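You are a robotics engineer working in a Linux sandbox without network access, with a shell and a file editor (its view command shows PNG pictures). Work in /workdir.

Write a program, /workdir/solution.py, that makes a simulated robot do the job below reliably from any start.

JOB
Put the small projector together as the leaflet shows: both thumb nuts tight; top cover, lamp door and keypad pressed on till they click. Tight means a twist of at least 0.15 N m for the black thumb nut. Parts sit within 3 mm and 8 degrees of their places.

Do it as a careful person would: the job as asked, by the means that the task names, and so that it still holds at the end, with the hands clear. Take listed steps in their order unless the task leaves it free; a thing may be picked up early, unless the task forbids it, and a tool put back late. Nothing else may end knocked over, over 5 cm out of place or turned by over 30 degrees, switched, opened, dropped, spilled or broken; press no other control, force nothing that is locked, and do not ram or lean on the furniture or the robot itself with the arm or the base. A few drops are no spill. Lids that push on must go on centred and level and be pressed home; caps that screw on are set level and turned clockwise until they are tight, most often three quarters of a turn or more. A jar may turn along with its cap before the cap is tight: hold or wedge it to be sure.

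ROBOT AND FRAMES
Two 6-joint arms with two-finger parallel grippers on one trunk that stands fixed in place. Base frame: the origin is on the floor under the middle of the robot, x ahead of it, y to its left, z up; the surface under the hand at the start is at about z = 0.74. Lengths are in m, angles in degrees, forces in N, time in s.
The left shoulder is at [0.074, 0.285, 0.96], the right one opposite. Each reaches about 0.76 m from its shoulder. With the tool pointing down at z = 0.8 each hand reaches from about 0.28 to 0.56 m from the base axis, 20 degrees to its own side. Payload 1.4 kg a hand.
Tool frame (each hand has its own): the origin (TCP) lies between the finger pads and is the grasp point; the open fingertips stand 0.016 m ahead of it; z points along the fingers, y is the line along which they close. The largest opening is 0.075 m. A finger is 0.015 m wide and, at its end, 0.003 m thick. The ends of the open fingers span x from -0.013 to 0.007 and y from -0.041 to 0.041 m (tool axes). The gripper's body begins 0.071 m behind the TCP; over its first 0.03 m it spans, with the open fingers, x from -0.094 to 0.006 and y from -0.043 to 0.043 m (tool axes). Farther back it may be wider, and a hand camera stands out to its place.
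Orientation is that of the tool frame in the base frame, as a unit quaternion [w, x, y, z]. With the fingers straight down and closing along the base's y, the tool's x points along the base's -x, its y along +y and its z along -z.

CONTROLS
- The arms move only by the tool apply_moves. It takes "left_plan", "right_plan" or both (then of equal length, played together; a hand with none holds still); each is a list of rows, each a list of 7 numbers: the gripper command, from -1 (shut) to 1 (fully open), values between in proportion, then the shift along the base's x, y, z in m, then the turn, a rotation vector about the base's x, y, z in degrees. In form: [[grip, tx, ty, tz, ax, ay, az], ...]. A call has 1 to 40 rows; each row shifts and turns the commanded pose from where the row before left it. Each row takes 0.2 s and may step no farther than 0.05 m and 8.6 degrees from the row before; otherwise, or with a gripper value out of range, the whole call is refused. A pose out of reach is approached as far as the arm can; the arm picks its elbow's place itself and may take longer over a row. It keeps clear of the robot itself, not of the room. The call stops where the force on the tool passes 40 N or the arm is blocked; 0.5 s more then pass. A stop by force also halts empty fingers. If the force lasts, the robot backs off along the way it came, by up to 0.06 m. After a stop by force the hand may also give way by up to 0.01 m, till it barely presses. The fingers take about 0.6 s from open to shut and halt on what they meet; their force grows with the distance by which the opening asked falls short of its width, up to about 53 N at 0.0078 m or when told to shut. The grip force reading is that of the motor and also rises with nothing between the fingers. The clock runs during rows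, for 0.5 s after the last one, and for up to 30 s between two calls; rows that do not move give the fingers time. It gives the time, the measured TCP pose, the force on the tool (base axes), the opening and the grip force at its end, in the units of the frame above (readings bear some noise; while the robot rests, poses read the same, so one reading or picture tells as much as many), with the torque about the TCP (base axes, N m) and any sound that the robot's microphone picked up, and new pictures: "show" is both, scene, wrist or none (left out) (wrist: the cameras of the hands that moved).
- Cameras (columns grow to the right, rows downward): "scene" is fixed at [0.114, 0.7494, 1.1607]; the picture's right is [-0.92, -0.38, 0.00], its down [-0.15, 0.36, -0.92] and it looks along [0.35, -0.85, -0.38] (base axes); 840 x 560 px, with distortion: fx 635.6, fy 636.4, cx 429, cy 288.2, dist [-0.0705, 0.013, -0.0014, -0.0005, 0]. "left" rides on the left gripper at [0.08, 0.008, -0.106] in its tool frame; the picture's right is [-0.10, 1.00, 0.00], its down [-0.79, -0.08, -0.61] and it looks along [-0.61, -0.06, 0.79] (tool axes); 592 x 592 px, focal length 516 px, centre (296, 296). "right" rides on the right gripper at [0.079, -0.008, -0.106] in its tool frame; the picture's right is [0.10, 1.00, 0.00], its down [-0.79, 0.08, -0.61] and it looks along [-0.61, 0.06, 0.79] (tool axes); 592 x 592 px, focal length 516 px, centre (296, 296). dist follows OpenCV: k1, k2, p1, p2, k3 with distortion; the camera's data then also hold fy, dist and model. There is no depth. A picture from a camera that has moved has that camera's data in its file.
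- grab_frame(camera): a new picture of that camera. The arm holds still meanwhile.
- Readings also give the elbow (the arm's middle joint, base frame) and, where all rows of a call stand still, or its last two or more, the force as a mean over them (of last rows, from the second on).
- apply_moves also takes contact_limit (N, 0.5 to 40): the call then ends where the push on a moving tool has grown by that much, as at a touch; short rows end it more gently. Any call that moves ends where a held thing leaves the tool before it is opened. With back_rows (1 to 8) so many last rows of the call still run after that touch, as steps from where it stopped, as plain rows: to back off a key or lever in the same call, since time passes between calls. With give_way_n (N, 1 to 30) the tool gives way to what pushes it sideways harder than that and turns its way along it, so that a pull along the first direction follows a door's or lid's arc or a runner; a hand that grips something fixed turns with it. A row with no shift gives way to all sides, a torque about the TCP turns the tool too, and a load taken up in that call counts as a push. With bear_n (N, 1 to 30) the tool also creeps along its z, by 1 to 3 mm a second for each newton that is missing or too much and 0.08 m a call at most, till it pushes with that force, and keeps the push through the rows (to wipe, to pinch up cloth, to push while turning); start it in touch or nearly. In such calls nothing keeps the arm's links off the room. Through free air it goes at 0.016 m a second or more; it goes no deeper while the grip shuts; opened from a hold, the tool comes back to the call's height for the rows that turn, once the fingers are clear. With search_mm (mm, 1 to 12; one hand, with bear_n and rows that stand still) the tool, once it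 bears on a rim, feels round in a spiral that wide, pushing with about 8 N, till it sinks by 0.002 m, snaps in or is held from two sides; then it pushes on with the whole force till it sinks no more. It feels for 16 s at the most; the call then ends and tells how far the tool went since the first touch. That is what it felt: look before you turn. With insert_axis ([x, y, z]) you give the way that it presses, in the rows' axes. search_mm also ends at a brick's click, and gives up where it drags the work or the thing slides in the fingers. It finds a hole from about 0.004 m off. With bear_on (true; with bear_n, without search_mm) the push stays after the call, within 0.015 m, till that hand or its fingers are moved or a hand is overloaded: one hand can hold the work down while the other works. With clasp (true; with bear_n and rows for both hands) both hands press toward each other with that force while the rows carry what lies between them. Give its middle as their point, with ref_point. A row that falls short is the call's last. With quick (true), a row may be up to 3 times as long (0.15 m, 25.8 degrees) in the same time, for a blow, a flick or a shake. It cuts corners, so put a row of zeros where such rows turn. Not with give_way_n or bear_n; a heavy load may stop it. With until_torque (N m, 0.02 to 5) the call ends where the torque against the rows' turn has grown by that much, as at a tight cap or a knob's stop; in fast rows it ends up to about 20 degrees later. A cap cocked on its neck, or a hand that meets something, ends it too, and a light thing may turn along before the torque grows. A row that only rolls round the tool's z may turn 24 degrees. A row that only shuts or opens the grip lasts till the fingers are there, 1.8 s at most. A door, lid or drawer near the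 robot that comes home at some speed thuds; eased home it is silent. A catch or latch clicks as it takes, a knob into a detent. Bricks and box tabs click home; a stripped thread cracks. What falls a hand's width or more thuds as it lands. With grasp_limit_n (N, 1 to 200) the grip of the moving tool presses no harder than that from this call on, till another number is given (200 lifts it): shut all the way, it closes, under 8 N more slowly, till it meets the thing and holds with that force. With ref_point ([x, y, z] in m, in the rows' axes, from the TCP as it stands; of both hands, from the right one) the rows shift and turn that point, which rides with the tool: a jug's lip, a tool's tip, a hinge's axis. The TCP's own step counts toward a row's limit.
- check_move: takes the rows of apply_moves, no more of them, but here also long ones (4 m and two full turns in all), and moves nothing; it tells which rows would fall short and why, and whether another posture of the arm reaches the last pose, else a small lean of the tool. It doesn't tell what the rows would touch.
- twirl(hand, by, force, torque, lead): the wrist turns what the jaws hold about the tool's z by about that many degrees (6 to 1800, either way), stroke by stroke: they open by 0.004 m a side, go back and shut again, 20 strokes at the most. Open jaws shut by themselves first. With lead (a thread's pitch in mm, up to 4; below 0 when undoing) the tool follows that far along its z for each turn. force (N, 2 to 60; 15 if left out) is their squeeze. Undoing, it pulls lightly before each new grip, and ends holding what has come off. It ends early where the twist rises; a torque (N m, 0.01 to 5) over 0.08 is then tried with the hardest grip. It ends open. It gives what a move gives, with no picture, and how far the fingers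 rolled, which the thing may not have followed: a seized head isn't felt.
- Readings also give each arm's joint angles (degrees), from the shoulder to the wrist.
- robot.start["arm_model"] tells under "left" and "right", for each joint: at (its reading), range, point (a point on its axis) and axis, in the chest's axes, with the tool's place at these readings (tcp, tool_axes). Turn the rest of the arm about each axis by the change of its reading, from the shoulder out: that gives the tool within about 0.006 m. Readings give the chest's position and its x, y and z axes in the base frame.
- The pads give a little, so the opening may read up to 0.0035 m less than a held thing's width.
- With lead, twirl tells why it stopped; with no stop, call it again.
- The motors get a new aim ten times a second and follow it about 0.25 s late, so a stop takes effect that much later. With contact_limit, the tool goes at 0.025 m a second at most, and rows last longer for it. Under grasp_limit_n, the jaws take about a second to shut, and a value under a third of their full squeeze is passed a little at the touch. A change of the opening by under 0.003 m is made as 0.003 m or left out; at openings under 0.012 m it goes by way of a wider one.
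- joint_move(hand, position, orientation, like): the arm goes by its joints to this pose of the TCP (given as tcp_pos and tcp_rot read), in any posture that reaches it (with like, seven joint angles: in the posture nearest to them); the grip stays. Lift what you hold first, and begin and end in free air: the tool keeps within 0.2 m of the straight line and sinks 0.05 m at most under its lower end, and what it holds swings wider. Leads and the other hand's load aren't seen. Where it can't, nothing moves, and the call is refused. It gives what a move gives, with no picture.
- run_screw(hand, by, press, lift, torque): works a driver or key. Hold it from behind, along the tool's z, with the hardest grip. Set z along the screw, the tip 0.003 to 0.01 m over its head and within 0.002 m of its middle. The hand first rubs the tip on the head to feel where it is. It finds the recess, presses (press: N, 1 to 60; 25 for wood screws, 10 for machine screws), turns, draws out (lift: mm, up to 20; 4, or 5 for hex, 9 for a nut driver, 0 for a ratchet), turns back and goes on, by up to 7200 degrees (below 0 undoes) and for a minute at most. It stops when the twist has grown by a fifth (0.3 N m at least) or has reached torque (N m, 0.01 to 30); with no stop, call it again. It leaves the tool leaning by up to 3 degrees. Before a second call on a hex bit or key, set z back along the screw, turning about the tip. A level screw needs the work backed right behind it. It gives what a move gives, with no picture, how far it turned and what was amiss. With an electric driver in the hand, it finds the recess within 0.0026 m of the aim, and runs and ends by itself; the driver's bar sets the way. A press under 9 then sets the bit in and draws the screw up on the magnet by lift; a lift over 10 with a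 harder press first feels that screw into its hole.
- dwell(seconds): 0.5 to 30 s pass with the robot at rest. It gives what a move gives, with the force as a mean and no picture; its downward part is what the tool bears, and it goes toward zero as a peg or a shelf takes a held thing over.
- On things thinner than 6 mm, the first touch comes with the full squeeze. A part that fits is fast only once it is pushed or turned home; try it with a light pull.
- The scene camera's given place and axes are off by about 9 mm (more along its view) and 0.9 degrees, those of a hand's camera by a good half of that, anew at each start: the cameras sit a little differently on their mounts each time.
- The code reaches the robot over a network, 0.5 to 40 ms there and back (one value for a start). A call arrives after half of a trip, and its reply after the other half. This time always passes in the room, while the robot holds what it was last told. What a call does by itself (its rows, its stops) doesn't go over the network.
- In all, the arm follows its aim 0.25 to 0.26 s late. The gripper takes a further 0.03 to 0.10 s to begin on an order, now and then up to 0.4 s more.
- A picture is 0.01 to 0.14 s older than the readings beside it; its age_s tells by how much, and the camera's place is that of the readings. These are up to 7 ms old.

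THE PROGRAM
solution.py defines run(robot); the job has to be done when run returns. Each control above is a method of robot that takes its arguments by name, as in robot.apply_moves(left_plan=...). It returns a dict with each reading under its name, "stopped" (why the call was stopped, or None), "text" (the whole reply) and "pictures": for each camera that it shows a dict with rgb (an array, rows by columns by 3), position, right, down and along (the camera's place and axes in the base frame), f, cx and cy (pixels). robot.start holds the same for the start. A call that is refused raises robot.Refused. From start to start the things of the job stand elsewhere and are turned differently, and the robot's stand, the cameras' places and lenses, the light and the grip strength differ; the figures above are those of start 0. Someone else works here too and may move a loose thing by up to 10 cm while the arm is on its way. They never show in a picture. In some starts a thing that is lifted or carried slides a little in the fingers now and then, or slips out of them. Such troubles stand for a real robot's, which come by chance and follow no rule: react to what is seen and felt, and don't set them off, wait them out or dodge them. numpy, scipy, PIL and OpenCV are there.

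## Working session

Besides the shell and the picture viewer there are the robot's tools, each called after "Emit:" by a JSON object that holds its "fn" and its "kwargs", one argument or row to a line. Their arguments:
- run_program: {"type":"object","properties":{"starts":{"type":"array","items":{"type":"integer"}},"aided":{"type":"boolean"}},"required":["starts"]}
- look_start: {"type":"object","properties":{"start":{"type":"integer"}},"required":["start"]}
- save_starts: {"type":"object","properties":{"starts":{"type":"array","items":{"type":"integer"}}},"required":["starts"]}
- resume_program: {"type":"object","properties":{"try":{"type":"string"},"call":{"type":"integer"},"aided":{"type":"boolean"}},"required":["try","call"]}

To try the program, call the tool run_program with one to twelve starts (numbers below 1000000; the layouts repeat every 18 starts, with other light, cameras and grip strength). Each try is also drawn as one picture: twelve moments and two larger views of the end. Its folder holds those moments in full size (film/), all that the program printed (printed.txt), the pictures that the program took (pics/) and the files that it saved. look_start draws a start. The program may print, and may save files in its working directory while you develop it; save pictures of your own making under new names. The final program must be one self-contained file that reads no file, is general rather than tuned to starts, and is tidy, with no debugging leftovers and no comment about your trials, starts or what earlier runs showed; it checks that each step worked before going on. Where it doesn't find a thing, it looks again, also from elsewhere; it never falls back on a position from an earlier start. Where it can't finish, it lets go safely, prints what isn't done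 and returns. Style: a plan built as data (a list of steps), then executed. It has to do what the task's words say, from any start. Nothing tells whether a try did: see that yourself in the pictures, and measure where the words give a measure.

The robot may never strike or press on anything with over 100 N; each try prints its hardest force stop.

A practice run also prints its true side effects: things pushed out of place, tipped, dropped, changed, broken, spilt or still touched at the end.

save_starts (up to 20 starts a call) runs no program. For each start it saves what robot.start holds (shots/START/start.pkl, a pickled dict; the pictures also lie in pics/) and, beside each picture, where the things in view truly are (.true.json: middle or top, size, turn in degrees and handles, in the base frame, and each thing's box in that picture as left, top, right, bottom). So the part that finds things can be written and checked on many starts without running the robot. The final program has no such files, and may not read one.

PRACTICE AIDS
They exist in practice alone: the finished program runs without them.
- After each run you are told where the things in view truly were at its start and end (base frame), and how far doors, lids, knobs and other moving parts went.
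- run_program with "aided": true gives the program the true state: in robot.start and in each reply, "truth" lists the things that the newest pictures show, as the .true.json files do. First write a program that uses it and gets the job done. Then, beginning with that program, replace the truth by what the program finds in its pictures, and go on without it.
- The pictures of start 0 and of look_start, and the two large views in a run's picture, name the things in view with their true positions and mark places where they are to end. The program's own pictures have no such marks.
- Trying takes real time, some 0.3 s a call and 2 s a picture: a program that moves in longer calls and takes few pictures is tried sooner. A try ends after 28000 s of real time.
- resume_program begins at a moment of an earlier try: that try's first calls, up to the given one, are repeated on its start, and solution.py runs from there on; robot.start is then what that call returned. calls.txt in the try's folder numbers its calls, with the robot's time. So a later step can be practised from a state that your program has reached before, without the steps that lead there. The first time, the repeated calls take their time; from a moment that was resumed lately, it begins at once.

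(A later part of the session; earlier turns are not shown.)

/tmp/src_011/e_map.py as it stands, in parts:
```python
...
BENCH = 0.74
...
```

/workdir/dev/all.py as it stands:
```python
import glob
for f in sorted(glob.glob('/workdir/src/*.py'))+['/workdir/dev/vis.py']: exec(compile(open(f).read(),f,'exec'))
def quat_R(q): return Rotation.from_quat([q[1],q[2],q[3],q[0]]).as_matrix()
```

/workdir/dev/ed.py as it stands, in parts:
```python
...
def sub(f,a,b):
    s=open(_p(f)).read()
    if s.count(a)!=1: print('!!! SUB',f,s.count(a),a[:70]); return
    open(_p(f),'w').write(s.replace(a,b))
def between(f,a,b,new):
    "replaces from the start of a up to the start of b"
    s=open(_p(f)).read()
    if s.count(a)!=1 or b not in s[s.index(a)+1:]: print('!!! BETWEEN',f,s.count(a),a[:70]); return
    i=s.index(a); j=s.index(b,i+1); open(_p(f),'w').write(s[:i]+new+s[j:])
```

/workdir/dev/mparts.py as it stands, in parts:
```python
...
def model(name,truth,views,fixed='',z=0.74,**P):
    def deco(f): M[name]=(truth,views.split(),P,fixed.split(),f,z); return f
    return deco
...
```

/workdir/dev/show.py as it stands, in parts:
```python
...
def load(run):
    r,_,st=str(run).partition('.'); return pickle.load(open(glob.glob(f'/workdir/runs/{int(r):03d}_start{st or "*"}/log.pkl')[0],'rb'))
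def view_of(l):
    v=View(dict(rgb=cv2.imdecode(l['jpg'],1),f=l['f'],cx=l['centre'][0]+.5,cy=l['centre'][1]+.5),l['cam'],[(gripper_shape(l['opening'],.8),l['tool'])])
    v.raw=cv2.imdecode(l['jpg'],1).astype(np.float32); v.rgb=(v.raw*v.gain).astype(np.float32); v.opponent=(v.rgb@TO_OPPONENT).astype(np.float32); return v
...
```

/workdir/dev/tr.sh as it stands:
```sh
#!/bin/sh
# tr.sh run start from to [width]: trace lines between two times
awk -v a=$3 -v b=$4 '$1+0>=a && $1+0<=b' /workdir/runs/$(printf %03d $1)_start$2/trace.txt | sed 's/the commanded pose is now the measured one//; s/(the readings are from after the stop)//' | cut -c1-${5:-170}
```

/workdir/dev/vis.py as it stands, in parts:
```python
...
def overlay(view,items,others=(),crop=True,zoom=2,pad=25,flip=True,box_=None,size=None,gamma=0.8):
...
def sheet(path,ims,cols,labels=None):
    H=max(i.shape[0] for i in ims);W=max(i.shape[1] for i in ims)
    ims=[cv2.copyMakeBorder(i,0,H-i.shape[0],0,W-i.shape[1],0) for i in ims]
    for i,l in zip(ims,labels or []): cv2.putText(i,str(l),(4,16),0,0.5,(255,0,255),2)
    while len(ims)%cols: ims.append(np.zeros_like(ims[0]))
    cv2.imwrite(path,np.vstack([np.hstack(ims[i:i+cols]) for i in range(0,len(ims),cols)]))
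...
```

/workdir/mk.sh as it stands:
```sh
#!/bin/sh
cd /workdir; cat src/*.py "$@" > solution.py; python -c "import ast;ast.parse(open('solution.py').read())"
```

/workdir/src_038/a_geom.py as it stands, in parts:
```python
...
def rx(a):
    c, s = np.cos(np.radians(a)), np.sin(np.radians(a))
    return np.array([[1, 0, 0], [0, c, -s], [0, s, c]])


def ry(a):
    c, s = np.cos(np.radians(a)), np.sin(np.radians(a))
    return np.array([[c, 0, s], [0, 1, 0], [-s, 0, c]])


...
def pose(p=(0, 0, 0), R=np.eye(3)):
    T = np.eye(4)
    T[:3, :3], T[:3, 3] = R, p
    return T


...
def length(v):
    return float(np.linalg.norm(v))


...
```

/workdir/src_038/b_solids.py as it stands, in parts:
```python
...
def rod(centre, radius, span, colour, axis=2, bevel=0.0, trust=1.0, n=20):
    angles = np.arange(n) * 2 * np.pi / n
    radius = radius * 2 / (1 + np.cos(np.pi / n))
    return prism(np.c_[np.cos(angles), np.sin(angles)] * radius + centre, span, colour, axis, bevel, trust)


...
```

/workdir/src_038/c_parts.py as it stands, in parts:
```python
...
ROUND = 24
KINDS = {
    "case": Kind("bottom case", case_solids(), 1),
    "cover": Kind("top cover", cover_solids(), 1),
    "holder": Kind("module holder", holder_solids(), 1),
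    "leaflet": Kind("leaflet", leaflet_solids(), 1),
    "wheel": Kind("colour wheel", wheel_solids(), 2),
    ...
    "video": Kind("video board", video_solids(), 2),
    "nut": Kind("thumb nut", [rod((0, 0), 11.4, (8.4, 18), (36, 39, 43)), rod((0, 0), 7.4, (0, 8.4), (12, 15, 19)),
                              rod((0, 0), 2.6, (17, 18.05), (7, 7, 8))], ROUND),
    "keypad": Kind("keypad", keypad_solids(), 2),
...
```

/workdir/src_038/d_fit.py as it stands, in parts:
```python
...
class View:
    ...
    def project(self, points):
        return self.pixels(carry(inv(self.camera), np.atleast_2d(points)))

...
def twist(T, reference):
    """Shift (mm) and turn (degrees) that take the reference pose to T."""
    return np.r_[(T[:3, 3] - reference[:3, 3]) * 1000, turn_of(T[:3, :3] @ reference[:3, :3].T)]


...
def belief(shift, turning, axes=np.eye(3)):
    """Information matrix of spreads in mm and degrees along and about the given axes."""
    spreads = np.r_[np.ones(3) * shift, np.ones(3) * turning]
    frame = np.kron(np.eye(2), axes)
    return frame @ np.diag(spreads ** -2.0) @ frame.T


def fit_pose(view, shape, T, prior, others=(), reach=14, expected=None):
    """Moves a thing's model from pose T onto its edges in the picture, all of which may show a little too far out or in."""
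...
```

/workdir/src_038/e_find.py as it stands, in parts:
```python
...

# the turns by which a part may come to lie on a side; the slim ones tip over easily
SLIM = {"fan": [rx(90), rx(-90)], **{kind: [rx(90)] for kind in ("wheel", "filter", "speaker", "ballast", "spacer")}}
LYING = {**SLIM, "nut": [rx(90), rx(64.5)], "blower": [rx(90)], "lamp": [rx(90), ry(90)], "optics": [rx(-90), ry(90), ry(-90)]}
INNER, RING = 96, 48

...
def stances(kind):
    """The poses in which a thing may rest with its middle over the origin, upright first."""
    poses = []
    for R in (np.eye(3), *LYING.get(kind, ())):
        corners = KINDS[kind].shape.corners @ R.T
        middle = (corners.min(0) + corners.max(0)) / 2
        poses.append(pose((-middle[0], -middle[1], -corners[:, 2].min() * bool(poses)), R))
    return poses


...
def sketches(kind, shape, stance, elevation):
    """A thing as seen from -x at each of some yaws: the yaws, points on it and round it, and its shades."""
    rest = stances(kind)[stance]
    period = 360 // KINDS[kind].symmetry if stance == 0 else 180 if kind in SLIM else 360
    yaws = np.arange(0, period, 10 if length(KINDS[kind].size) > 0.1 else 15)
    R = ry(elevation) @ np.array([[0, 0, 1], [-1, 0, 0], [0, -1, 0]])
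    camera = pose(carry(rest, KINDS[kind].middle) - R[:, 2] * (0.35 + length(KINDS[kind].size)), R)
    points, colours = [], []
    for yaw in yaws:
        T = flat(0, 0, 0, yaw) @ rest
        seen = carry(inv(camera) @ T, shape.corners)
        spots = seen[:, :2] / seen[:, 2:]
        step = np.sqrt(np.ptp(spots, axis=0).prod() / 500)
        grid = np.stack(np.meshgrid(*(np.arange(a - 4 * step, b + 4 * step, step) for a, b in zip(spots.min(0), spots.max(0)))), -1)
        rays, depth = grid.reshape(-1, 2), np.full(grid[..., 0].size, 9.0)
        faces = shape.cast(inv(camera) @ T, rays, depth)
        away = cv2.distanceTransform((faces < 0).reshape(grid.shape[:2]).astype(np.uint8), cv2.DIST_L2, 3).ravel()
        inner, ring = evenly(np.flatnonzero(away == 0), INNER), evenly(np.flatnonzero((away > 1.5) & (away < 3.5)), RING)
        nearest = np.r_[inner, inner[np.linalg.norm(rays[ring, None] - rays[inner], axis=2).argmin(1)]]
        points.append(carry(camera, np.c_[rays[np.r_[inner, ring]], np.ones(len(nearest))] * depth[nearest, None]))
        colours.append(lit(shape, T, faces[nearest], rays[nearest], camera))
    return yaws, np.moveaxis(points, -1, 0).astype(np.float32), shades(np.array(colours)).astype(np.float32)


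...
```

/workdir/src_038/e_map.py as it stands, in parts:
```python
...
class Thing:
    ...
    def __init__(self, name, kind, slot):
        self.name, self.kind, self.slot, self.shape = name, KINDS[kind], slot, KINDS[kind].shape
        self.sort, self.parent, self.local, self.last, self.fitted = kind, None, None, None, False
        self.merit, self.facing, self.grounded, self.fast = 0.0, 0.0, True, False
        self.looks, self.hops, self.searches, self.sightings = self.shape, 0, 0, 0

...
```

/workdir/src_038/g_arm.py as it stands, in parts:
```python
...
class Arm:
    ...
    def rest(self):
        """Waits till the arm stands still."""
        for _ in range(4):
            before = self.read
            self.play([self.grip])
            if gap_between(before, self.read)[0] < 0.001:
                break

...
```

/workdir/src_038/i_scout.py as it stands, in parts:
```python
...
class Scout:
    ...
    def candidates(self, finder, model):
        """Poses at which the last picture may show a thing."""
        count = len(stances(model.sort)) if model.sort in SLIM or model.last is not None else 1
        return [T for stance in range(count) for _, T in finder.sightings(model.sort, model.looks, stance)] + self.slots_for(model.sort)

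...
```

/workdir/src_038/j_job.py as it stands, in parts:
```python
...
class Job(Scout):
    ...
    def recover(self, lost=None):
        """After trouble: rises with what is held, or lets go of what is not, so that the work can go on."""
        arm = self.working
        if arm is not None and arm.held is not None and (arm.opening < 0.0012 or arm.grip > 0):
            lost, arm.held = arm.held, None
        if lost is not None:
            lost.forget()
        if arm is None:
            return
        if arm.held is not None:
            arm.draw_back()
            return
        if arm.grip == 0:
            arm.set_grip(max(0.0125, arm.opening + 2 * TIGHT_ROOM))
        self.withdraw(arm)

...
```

```bash
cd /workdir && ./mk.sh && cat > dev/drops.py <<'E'
import glob,re,pickle,sys,numpy as np
TN={'wheel':'colour wheel','optics':'optical','fan':'exhaust','lamp':'lamp cart','blower':'blower','ballast':'ballast','mains':'mains','filter':'filter','speaker':'loudsp','spacer':'spacer','video':'video','nut':'nut','keypad':'keypad','door':'door'}
for d in sorted(glob.glob(f'/workdir/runs/{int(sys.argv[1]):03d}_*')):
    L=open(d+'/trace.txt').read().split('\n'); log=pickle.load(open(d+'/log.pkl','rb'))
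    for i,l in enumerate(L):
        if 'FAILED' in l: print('     ',l[:90])
        if 'DROPPED' not in l: continue
        t=float(l.split()[0]); kind=l.split()[2]; p=np.array(l.split('[')[1].strip(' ]').split(),float)/1000
        best=None
        for k,e in enumerate(log):
            if t<e['t']<t+120 and best is None:
                c=[x for x in e['truth'] or [] if TN[kind] in x['name']]
                c=[x for x in c if np.hypot(*(np.array(x['centre'][:2])-p[:2]))<(0.13 if kind in('nut','spacer') else 9)]
                if c: best=k,min(c,key=lambda x:np.hypot(*(np.array(x['centre'][:2])-p[:2])))
        print(d.split('start')[1],l.replace('DROPPED','').strip(), best and (f"#{best[0]}",[round(v*1000) for v in best[1]['centre']],'tilt',best[1].get('tilt')))
E
python dev/drops.py 38
```

```text
10 150.2    blower 0.60 [510.4 274.1 830.5] ('#17', [511, 180, 791], 'tilt', 0)
10 393.1    wheel 0.48 [ 331.8 -227.   859.1] ('#57', [331, -253, 771], 'tilt', 0)
10 771.4    spacer 1 0.36 [352.7 144.4 838. ] ('#106', [361, 157, 752], 'tilt', 0)
10 899.1    video 0.57 [ 493.6 -130.8  841.8] ('#123', [513, -161, 748], 'tilt', 0)
11 117.7    keypad 1.00 [ 398.4 -598.7  800.6] None
11 277.5    optics 0.40 [ 648.6 -515.8  840.9] ('#36', [662, -582, 761], 'tilt', 0)
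11 492.2    blower 0.64 [ 481.5 -330.1  843.4] ('#66', [532, -388, 748], 'tilt', 180)
       991.7 FAILED fit the blower stopped in row 3 (right hand): the force on the tool passed i
11 1018.3    ballast 0.85 [ 434.2 -238.5  847.5] ('#154', [-41, -422, 6], 'tilt', 90)
      1480.1 FAILED fit the ballast card the ballast card is nowhere to be seen
12 244.3    wheel 0.27 [425.2 -29.8 930.1] ('#31', [412, -70, 760], 'tilt', 68)
12 834.5    blower 0.75 [ 471.6 -174.4  841. ] ('#128', [482, -206, 748], 'tilt', 0)
12 963.4    mains 0.19 [ 486.8 -258.   844.5] ('#145', [499, -289, 752], 'tilt', 0)
12 1202.7    video 0.27 [455.9 387.9 848.3] ('#175', [437, 432, 748], 'tilt', 0)
12 1313.7    nut 2 0.61 [401.2 126.4 846.7] ('#189', [411, 165, 749], 'tilt', 0)
2 105.9    video 0.18 [500.9 147.2 802.1] ('#14', [501, 119, 748], 'tilt', 0)
2 318.8    optics 0.96 [454.2 -50.7 869.6] ('#40', [545, -121, 773], 'tilt', 25)
2 608.2    fan 0.38 [ 409.1 -216.1  841.6] ('#85', [401, -233, 765], 'tilt', 0)
2 868.0    mains 0.89 [417.7 -81.8 841.3] ('#117', [472, -127, 808], 'tilt', 3)
2 1132.2    speaker 0.39 [ 484.4 -133.4  857.4] ('#162', [612, -85, 758], 'tilt', 90)
      1348.3 FAILED fit the loudspeaker the loudspeaker is not where it was
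2 1379.2    spacer 1 0.68 [ 431.3 -192.9  848. ] ('#189', [441, -209, 752], 'tilt', 0)
3 339.5    fan 0.23 [ 530.7 -344.3  865. ] ('#45', [558, -347, 747], 'tilt', 90)
3 464.4    lamp 0.53 [ 511.6 -232.   859. ] ('#61', [529, -258, 764], 'tilt', 0)
3 594.0    ballast 0.26 [ 409.  -480.9  848.7] ('#78', [376, -519, 758], 'tilt', 0)
3 680.8    mains 0.24 [ 433.7 -556.8  835.5] ('#90', [409, -600, 752], 'tilt', 0)
3 747.1    filter 0.46 [ 397.8 -188.3  853.6] ('#98', [413, -223, 765], 'tilt', 90)
      1352.3 FAILED fit the filter the filter is not where it was
3 1499.7    video 0.51 [497.5  22.  854.8] ('#203', [532, 110, 748], 'tilt', 180)
      2013.4 FAILED put on the video board the video board is nowhere to be seen
4 127.7    optics 0.23 [ 453.6 -175.4  859.7] ('#17', [419, -132, 761], 'tilt', 0)
4 385.4    lamp 0.62 [ 505.9 -233.6  865.8] ('#49', [510, -241, 764], 'tilt', 0)
4 524.8    ballast 0.26 [ 481.2 -455.9  846.4] ('#66', [447, -479, 748], 'tilt', 79)
4 699.1    mains 0.45 [ 509.3 -389.7  847. ] ('#88', [487, -476, 752], 'tilt', 0)
4 796.3    speaker 0.58 [ 420.4 -190.5  843.7] ('#101', [410, -182, 755], 'tilt', 180)
4 861.3    spacer 1 0.21 [ 524.  -375.9  851.4] ('#109', [521, -389, 752], 'tilt', 0)
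4 1016.9    video 0.85 [457.  -58.7 839.5] ('#127', [462, 45, 773], 'tilt', 25)
4 1311.5    nut 1 0.20 [514.7 194.2 798.5] ('#180', [491, 228, 749], 'tilt', 180)
      1484.5 FAILED put on the first thumb nut the thumb nut is not where it was
5 115.9    mains 0.80 [ 507.6 -525.6  844.9] None
5 572.5    lamp 0.57 [ 570.4 -423.1  808. ] None
5 638.8    blower 0.29 [ 485.5 -217.2  847.4] None
      1427.3 FAILED fit the mains board the mains board is nowhere to be seen
5 1498.3    speaker 0.78 [448.9 110.4 856. ] None
5 1624.4    spacer 1 0.36 [498.9 254.6 852.7] None
5 1756.3    spacer 2 0.79 [472.9 125.  841.5] None
5 1981.8    video 0.27 [448.6 172.3 838.5] None
5 2057.2    nut 1 0.86 [ 442.5 -105.4  846.6] None
      2219.0 FAILED put on the first thumb nut the thumb nut is not where it was
8 125.1    mains 0.21 [ 468.5 -453.8  797.3] ('#17', [484, -473, 752], 'tilt', 0)
8 216.3    wheel 0.34 [ 452.8 -328.1  862.2] ('#30', [521, -279, 744], 'tilt', 90)
       429.6 FAILED fit the colour wheel no grip reaches the colour wheel
8 463.5    optics 0.95 [ 496.  -471.6  851.8] ('#72', [505, -475, 769], 'tilt', 0)
8 613.0    blower 0.46 [ 569.3 -312.   844.8] ('#91', [585, -230, 748], 'tilt', 0)
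8 693.2    ballast 0.19 [ 479.7 -152.3  842.3] ('#103', [472, -127, 758], 'tilt', 0)
8 837.9    speaker 0.54 [ 456.3 -256.5  844.8] ('#121', [404, -296, 761], 'tilt', 90)
8 1207.3    video 0.48 [ 475.  -239.   839.5] ('#171', [465, -153, 753], 'tilt', 13)
8 1324.1    nut 2 0.49 [396.1 157.7 792.1] None
      1803.7 FAILED put on the second thumb nut the thumb nut is nowhere to be seen
```

```bash
cd /workdir && dev/tr.sh 38 5 110 150 150 | cut -c1-130 | head -8; dev/tr.sh 38 5 2057 2100 130 | head -12; echo; dev/tr.sh 38 8 216 300 130 | head -20; echo; dev/tr.sh 38 11 1010 1040 130 | head; echo; dev/tr.sh 38 4 1311 1350 130 | head -14
```

```text
 115.9   DROPPED mains 0.80 [ 507.6 -525.6  844.9]
 115.9   TROUBLE the held thing left the tool
 115.9   RECOVER None
 115.9   FORGET mains
 118.4   FIND case ['mains']
 122.1     scan#15 right fan:2.1 lamp:2.3 ballast:1.8 | missing 1
 124.6     scan#16 right lamp:2.3 ballast:1.8 blower:2.5 fan:2.1 holder:2.3 | missing 1
 127.9     scan#17 right lamp:2.3 case:2.4 blower:2.5 ballast:1.8 speaker:1.9 wheel:2.1 fan:2.1 nut 1:1.7 filter:2.0 holder:2.3 | 
2057.2   DROPPED nut 1 0.86 [ 442.5 -105.4  846.6]
2057.2   TROUBLE the held thing left the tool
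2057.2   RECOVER None
2057.2   FORGET nut 1
2060.0   FIND case ['mains', 'nut 1']
2063.1     scan#346 right ballast:1.8 keypad:1.8 spacer 2:1.5 door:2.7 spacer 1:2.0 case:2.4 blower:2.7 wheel:2.1 video:2.0 filter
2063.1   FIND nut 1 ['mains']
2063.1   FIND nut 1 ['mains']
2063.1   PICK nut 1 right at [ 480.8 -210.2] tilt 34 w 23 
2071.8     see#347 case 0.89/0.82/146 d0.3,0.0 | cover 1.00/1.00/43 d0.3,0.0 | holder 0.72/0.68/213 d0.3,0.0 | nut 1 0.32/0.31/115
2071.8   TROUBLE the thumb nut is not where it was
2071.8   RECOVER nut 1

 216.3   DROPPED wheel 0.34 [ 452.8 -328.1  862.2]
 216.3   TROUBLE the held thing left the tool
 216.3   RECOVER None
 216.3   FORGET wheel
 219.1   FIND case ['wheel']
 221.8     scan#30 right lamp:2.1 case:2.6 ballast:1.6 fan:1.5 mains:1.9 optics:1.9 holder:2.0 | missing 1
 226.2     scan#31 right lamp:2.1 filter:2.4 case:2.6 ballast:1.6 blower:2.2 fan:1.5 mains:1.9 optics:1.9 holder:2.0 | missing 1
 230.3     scan#32 right filter:2.4 speaker:1.9 case:2.6 ballast:1.6 blower:2.2 mains:1.9 lamp:2.1 fan:1.5 optics:1.9 holder:2.0 |
 233.9     scan#33 right filter:2.4 speaker:1.9 case:2.6 ballast:1.6 blower:2.2 spacer 1:1.9 mains:1.9 lamp:2.1 fan:1.5 keypad:2.0
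 238.3     scan#34 right blower:2.2 spacer 2:1.7 cover:2.9 door:2.6 keypad:2.0 video:1.9 | missing 1
 242.4     scan#35 right lamp:2.1 case:2.6 mains:1.9 ballast:1.6 | missing 1
 246.3     scan#36 right filter:2.4 speaker:1.9 case:2.6 ballast:1.6 blower:2.2 mains:1.9 video:1.9 optics:1.9 nut 1:1.7 lamp:2.1 
 251.5     scan#37 right speaker:1.9 spacer 2:1.7 cover:2.9 door:2.6 nut 2:1.7 video:1.9 spacer 1:1.9 nut 1:1.7 | missing 1
 259.3     scan#38 left cover:2.9 video:1.9 door:2.6 | missing 1
 262.2     scan#39 left cover:2.9 | missing 1
 265.7     scan#40 left cover:2.9 keypad:2.0 | missing 1
 269.0     scan#41 left cover:2.9 video:1.9 door:2.6 nut 2:1.7 | missing 1
 274.8     scan#42 left filter:2.4 speaker:1.9 case:2.6 ballast:1.6 blower:2.2 mains:1.9 video:1.9 optics:1.9 nut 1:1.7 lamp:2.1 s
 278.4     scan#43 left blower:2.2 ballast:1.6 cover:2.9 keypad:2.0 optics:1.9 | missing 1
 285.9     scan#44 right lamp:2.1 case:2.6 mains:1.9 holder:2.0 | missing 1

1010.2     closed 11.6 23.3
1011.0     see#153 ballast 0.81/0.78/274 d1.0,0.7 | holder 0.79/0.77/495 d0.4,0.1 | speaker 0.99/0.98/184 d0.7,0.2
1011.0   INSERT ballast right tilt -0
1016.2       ! apply_moves {} {'heard': 'thud'}
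1017.1       ! apply_moves {} {'heard': 'thud'}
1018.3   DROPPED ballast 0.85 [ 434.2 -238.5  847.5]
1018.3   TROUBLE the held thing left the tool
1018.3   RECOVER None
1018.3   FORGET ballast
1021.6   FIND case ['ballast']

1311.5   DROPPED nut 1 0.20 [514.7 194.2 798.5]
1311.5   TROUBLE the held thing left the tool
1311.5   RECOVER None
1311.5   FORGET nut 1
1314.3   FIND case ['nut 1']
1318.8     scan#180 left mains:1.7 speaker:1.4 case:2.5 blower:2.5 ballast:1.5 wheel:2.7 filter:2.6 video:2.0 nut 1:1.4 lamp:2.0 s
1318.8   PICK nut 1 left at [491.7 228.5] tilt 40 w 23 
1326.8     see#181 case 0.87/0.89/38 d0.8,0.1 | cover 0.62/0.61/265 d0.3,0.1 | keypad 0.78/0.64/93 d0.2,0.0 | nut 1 0.26/0.23/110 
1326.8   TROUBLE the thumb nut is not where it was
1326.8   RECOVER nut 1
1326.8   FORGET nut 1
1328.3   FIND case ['nut 1']
1332.8     scan#182 left case:2.5 cover:2.9 door:2.7 nut 2:1.9 filter:2.6 keypad:2.2 optics:1.6 nut 1:1.3 | missing 0
1332.8   PICK nut 1 left at [492.3 230.4] tilt 40 w 23 
```

```bash
cd /workdir && python dev/show.py 38.5 15r 16r 346r 38.4:180r 181r 38.8:30r 38.11:66r 38.3:203r -c=4 -z=0.8 "-box=(0,0,592,480)"
```

```text
(no output)
```

View /workdir/v/s.jpg

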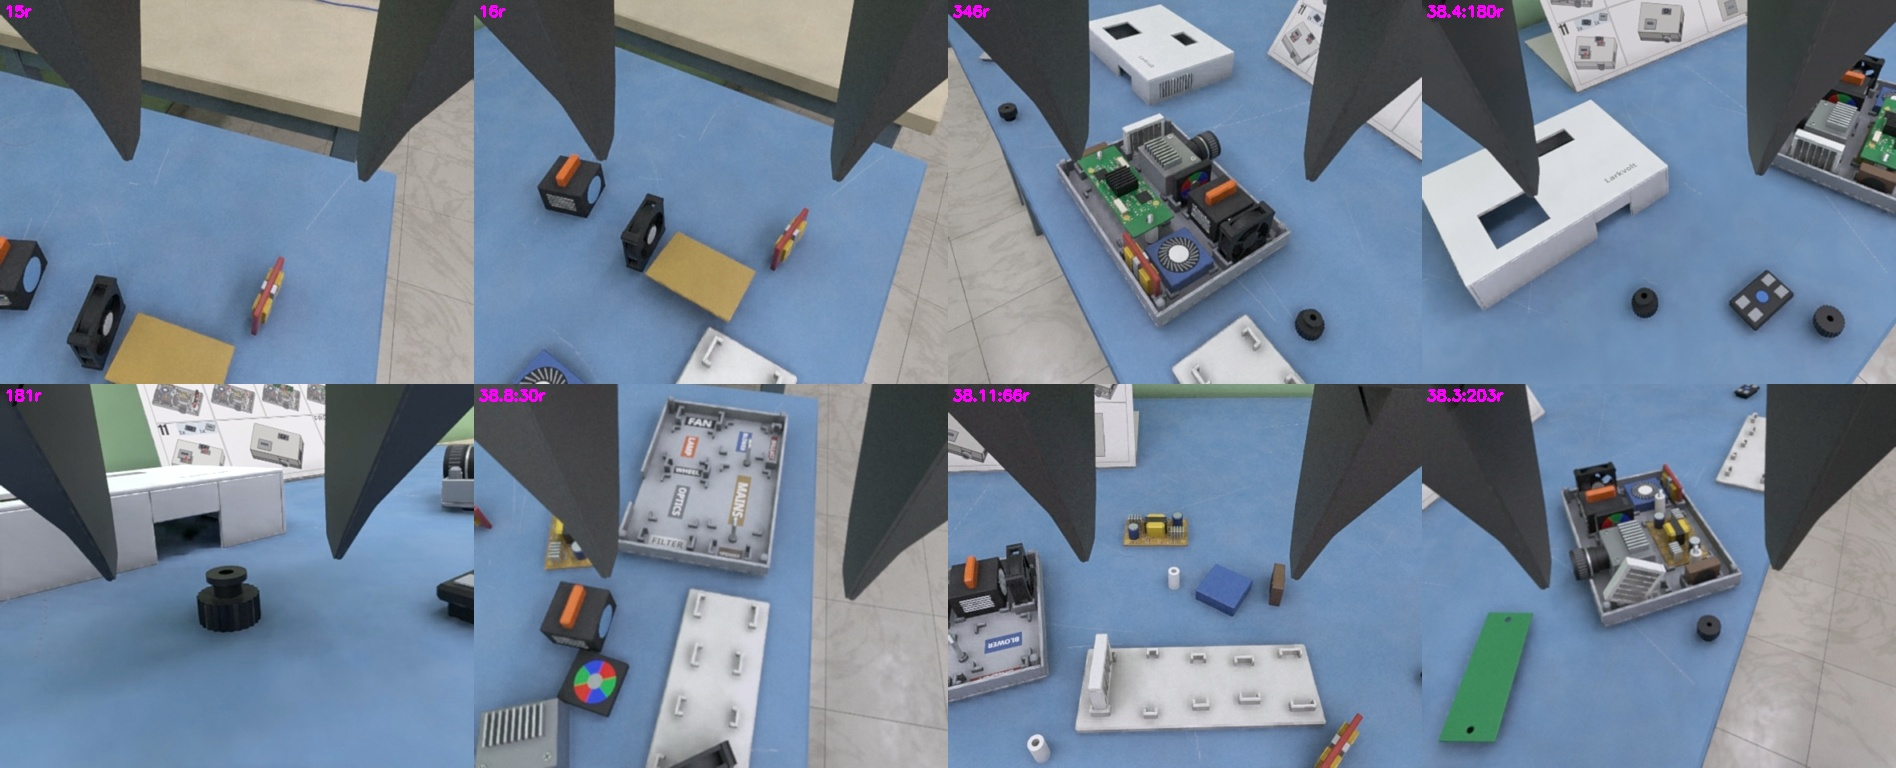

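```bash
cd /workdir && python - <<'E'
exec(open('dev/ed.py').read())
sub('c_parts.py','''rod((0, 0), 7.4, (0, 8.4), (12, 15, 19)),
                              rod((0, 0), 2.6, (17, 18.05), (7, 7, 8))], ROUND),''','''rod((0, 0), 7.4, (0, 2.6), (24, 27, 31)),
                              rod((0, 0), 6, (2.6, 8.4), (12, 15, 19)), rod((0, 0), 2.6, (-0.05, 18.05), (7, 7, 8))], ROUND),''')
between('e_find.py','# the turns by which a part may come','INNER, RING =','''# the turns by which a part may come to rest: the slim ones tip over easily, and some only get so by a fall
SLIM = {"fan": [rx(90), rx(-90)], **{kind: [rx(90)] for kind in ("wheel", "filter", "speaker", "ballast", "spacer")}}
LYING = {**SLIM, "nut": [rx(90), rx(64.5)], "blower": [rx(90)], "lamp": [rx(90), ry(90)], "optics": [rx(-90), ry(90), ry(-90)]}
FALLEN = {"door": [rx(155)], **{kind: [ry(90)] for kind in ("filter", "speaker", "ballast")},
          **{kind: [rx(180)] for kind in ("nut", "blower", "mains", "video", "keypad")}}
''')
sub('e_find.py','for R in (np.eye(3), *LYING.get(kind, ())):','for R in (np.eye(3), *LYING.get(kind, ()), *FALLEN.get(kind, ())):')
sub('e_find.py','period = 360 // KINDS[kind].symmetry if stance == 0 else','period = 360 // KINDS[kind].symmetry if abs(rest[2, 2]) > 0.99 else')
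sub('e_map.py','self.merit, self.facing, self.grounded, self.fast = 0.0, 0.0, True, False','self.merit, self.facing, self.grounded, self.fast, self.fallen = 0.0, 0.0, True, False, False')
sub('i_scout.py','''        count = len(stances(model.sort)) if model.sort in SLIM or model.last is not None else 1
''','''        lying = LYING.get(model.sort, ()) if model.sort in SLIM or model.last is not None else ()
        count = len(stances(model.sort)) if model.fallen else 1 + len(lying)
''')
sub('j_job.py','''            lost, arm.held = arm.held, None
''','''            lost, arm.held = arm.held, None
            lost.fallen = True
''')
E
cat > t.py <<'E'
exec(open('/workdir/dev/st.py').read())
L=load('38.4'); ims=[]
def up(l,name,near):
    t=min((x for x in l['truth'] if name in x['name']),key=lambda x:length(np.array(x['centre'][:2])-near)); return t
l=L[181]; v=view_of(l); t=up(l,'nut',(.491,.228)); print(t)
sh=KINDS['nut'].shape
T=pose((*t['centre'][:2],BENCH+.018),rx(180))
f=fit_pose(v,sh,T,belief(8,0.5),(),40,T); f=fit_pose(v,sh,f.T,belief(8,0.5),(),8,T); print(f.share,f.count,twist(f.T,T))
c=v.project(f.T[:3,3])[0]; print(c)
x,y=592-c[0],592-c[1]
b=(int(x-70),int(y-40),int(x+70),int(y+90))
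v.raw=v.raw*2.2;v.rgb=v.rgb*1
ims=[overlay(v,[(sh,f.T)],box_=b,zoom=5),overlay(v,[],box_=b,zoom=5)]
sheet('/workdir/v/s.jpg',ims,2,['a','b'])
E
python t.py; grep -n "def overlay" -A22 dev/*.py | cut -c1-200 | head -30
```

```text
{'name': 'black thumb nut', 'centre': [0.491, 0.228, 0.749], 'size': [0.023, 0.023, 0.018], 'yaw': -137.0, 'tilt': 180, 'foot_top_z': [0.74, 0.758]}
0.8699118220505202 188 [-5.   4.4 -0.7 -0.1 -0.1  0. ]
[309.3 244.4]
dev/vis.py:4:def overlay(view,items,others=(),crop=True,zoom=2,pad=25,flip=True,box_=None,size=None,gamma=0.8):
dev/vis.py-5-    im=(255*np.clip(view.rgb/255,0,1)**gamma).astype(np.uint8)[:,:,::-1]
dev/vis.py-6-    os_=[Outline(view,s,T,[o for o in list(others)+list(items) if o[1] is not T],most=3000) for s,T in items]
dev/vis.py-7-    pts=np.vstack([o.spots for o in os_]+[np.zeros((0,2))])
dev/vis.py-8-    lo=np.zeros(2,int);hi=np.array(view.size)
dev/vis.py-9-    if crop and len(pts): lo=np.maximum(pts.min(0)-pad,0).astype(int);hi=np.minimum(pts.max(0)+pad,view.size).astype(int)
dev/vis.py-10-    if box_ is not None: lo,hi=np.array(box_[:2]),np.array(box_[2:])
dev/vis.py-11-    if size: zoom=size/max(hi-lo)
dev/vis.py-12-    im=cv2.resize(im[lo[1]:hi[1],lo[0]:hi[0]],None,fx=zoom,fy=zoom,interpolation=cv2.INTER_CUBIC)
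dev/vis.py-13-    for o in os_:
dev/vis.py-14-        if not len(o): continue
dev/vis.py-15-        o.search(4); m=np.abs(o.found)+9*(o.quality<0.15); m=m.min(1)
dev/vis.py-16-        for p,mm in zip(o.spots,m):
dev/vis.py-17-            cv2.circle(im,tuple(int(v) for v in ((p-lo+0.5)*zoom-0.5)*16),14,(0,255,0) if mm<0.8 else (0,255,255) if mm<1.8 else (0,0,255),-1,cv2.LINE_AA,4)
dev/vis.py-18-    return im[::-1,::-1].copy() if flip else im
dev/vis.py-19-def sheet(path,ims,cols,labels=None):
dev/vis.py-20-    H=max(i.shape[0] for i in ims);W=max(i.shape[1] for i in ims)
dev/vis.py-21-    ims=[cv2.copyMakeBorder(i,0,H-i.shape[0],0,W-i.shape[1],0) for i in ims]
dev/vis.py-22-    for i,l in zip(ims,labels or []): cv2.putText(i,str(l),(4,16),0,0.5,(255,0,255),2)
dev/vis.py-23-    while len(ims)%cols: ims.append(np.zeros_like(ims[0]))
dev/vis.py-24-    cv2.imwrite(path,np.vstack([np.hstack(ims[i:i+cols]) for i in range(0,len(ims),cols)]))
dev/vis.py-25-def refine(build,params,free,obs,rounds=3,reach=6,sd=2.0,others=lambda i:(),each=False):
dev/vis.py-26-    """obs: list of [view,T,prior,expected]; fits params (dict) and poses together"""
```

View /workdir/v/s.jpg

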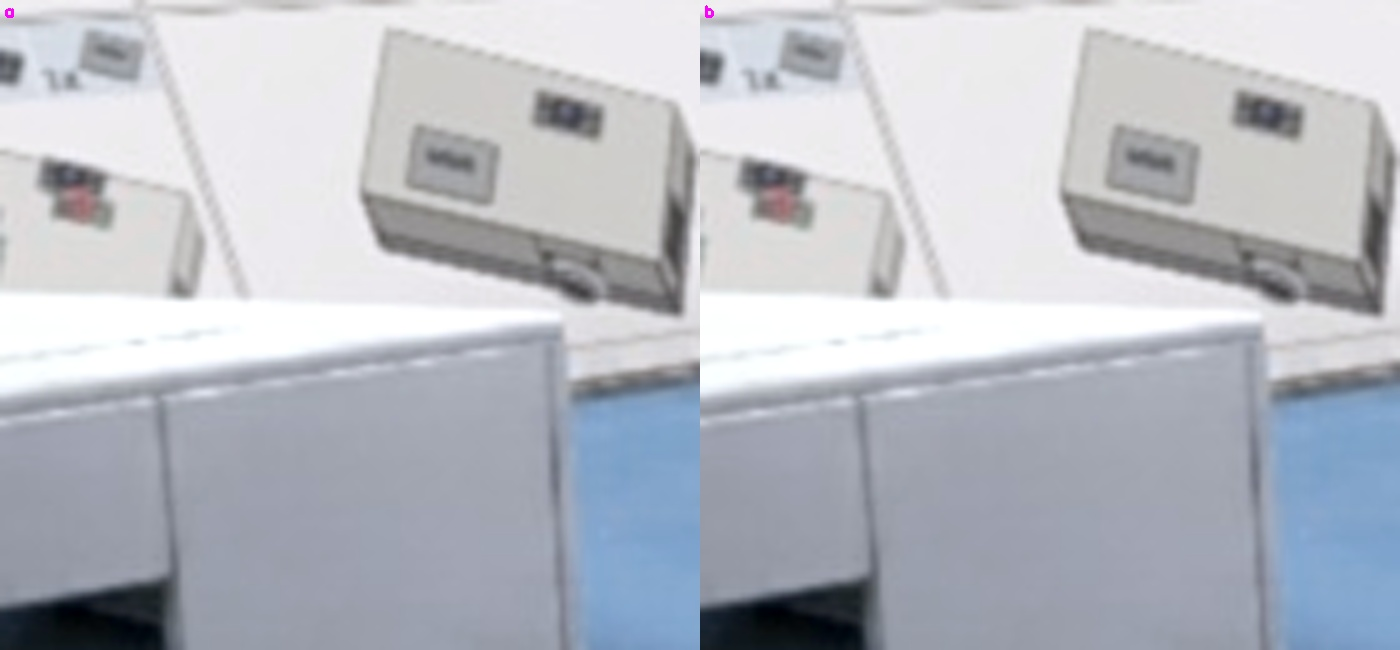

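```bash
cd /workdir && ls && wc -l src/*.py && diff -r src src_038 | head -150
```

```text
case_fit.pkl
case_fit2.pkl
crop.py
d0
d1
dev
err.pkl
kin0.py
layouts.txt
mk.sh
mkr.sh
mont.py
pics
runs
shots
shots0.pkl
shots1.pkl
shots6.pkl
shots8.pkl
solution.py
src
src_031
src_035
src_036
src_037
src_038
start0
t.py
v
   148 src/a_geom.py
   105 src/b_solids.py
   186 src/c_parts.py
   262 src/d_fit.py
   192 src/e_find.py
   335 src/e_map.py
   161 src/f_room.py
   280 src/g_arm.py
   456 src/h_plan.py
   249 src/i_scout.py
   433 src/j_job.py
    65 src/k_run.py
  2872 total
diff -r src/c_parts.py src_038/c_parts.py
148,149c148,149
<     "nut": Kind("thumb nut", [rod((0, 0), 11.4, (8.4, 18), (36, 39, 43)), rod((0, 0), 7.4, (0, 2.6), (24, 27, 31)),
<                               rod((0, 0), 6, (2.6, 8.4), (12, 15, 19)), rod((0, 0), 2.6, (-0.05, 18.05), (7, 7, 8))], ROUND),
---
>     "nut": Kind("thumb nut", [rod((0, 0), 11.4, (8.4, 18), (36, 39, 43)), rod((0, 0), 7.4, (0, 8.4), (12, 15, 19)),
>                               rod((0, 0), 2.6, (17, 18.05), (7, 7, 8))], ROUND),
diff -r src/e_find.py src_038/e_find.py
5c5
< # the turns by which a part may come to rest: the slim ones tip over easily, and some only get so by a fall
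---
> # the turns by which a part may come to lie on a side; the slim ones tip over easily
8,9d7
< FALLEN = {"door": [rx(155)], **{kind: [ry(90)] for kind in ("filter", "speaker", "ballast")},
<           **{kind: [rx(180)] for kind in ("nut", "blower", "mains", "video", "keypad")}}
17c15
<     for R in (np.eye(3), *LYING.get(kind, ()), *FALLEN.get(kind, ())):
---
>     for R in (np.eye(3), *LYING.get(kind, ())):
57c55
<     period = 360 // KINDS[kind].symmetry if abs(rest[2, 2]) > 0.99 else 180 if kind in SLIM else 360
---
>     period = 360 // KINDS[kind].symmetry if stance == 0 else 180 if kind in SLIM else 360
diff -r src/e_map.py src_038/e_map.py
34c34
<         self.merit, self.facing, self.grounded, self.fast, self.fallen = 0.0, 0.0, True, False, False
---
>         self.merit, self.facing, self.grounded, self.fast = 0.0, 0.0, True, False
diff -r src/i_scout.py src_038/i_scout.py
100,101c100
<         lying = LYING.get(model.sort, ()) if model.sort in SLIM or model.last is not None else ()
<         count = len(stances(model.sort)) if model.fallen else 1 + len(lying)
---
>         count = len(stances(model.sort)) if model.sort in SLIM or model.last is not None else 1
diff -r src/j_job.py src_038/j_job.py
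283d282
<             lost.fallen = True
```

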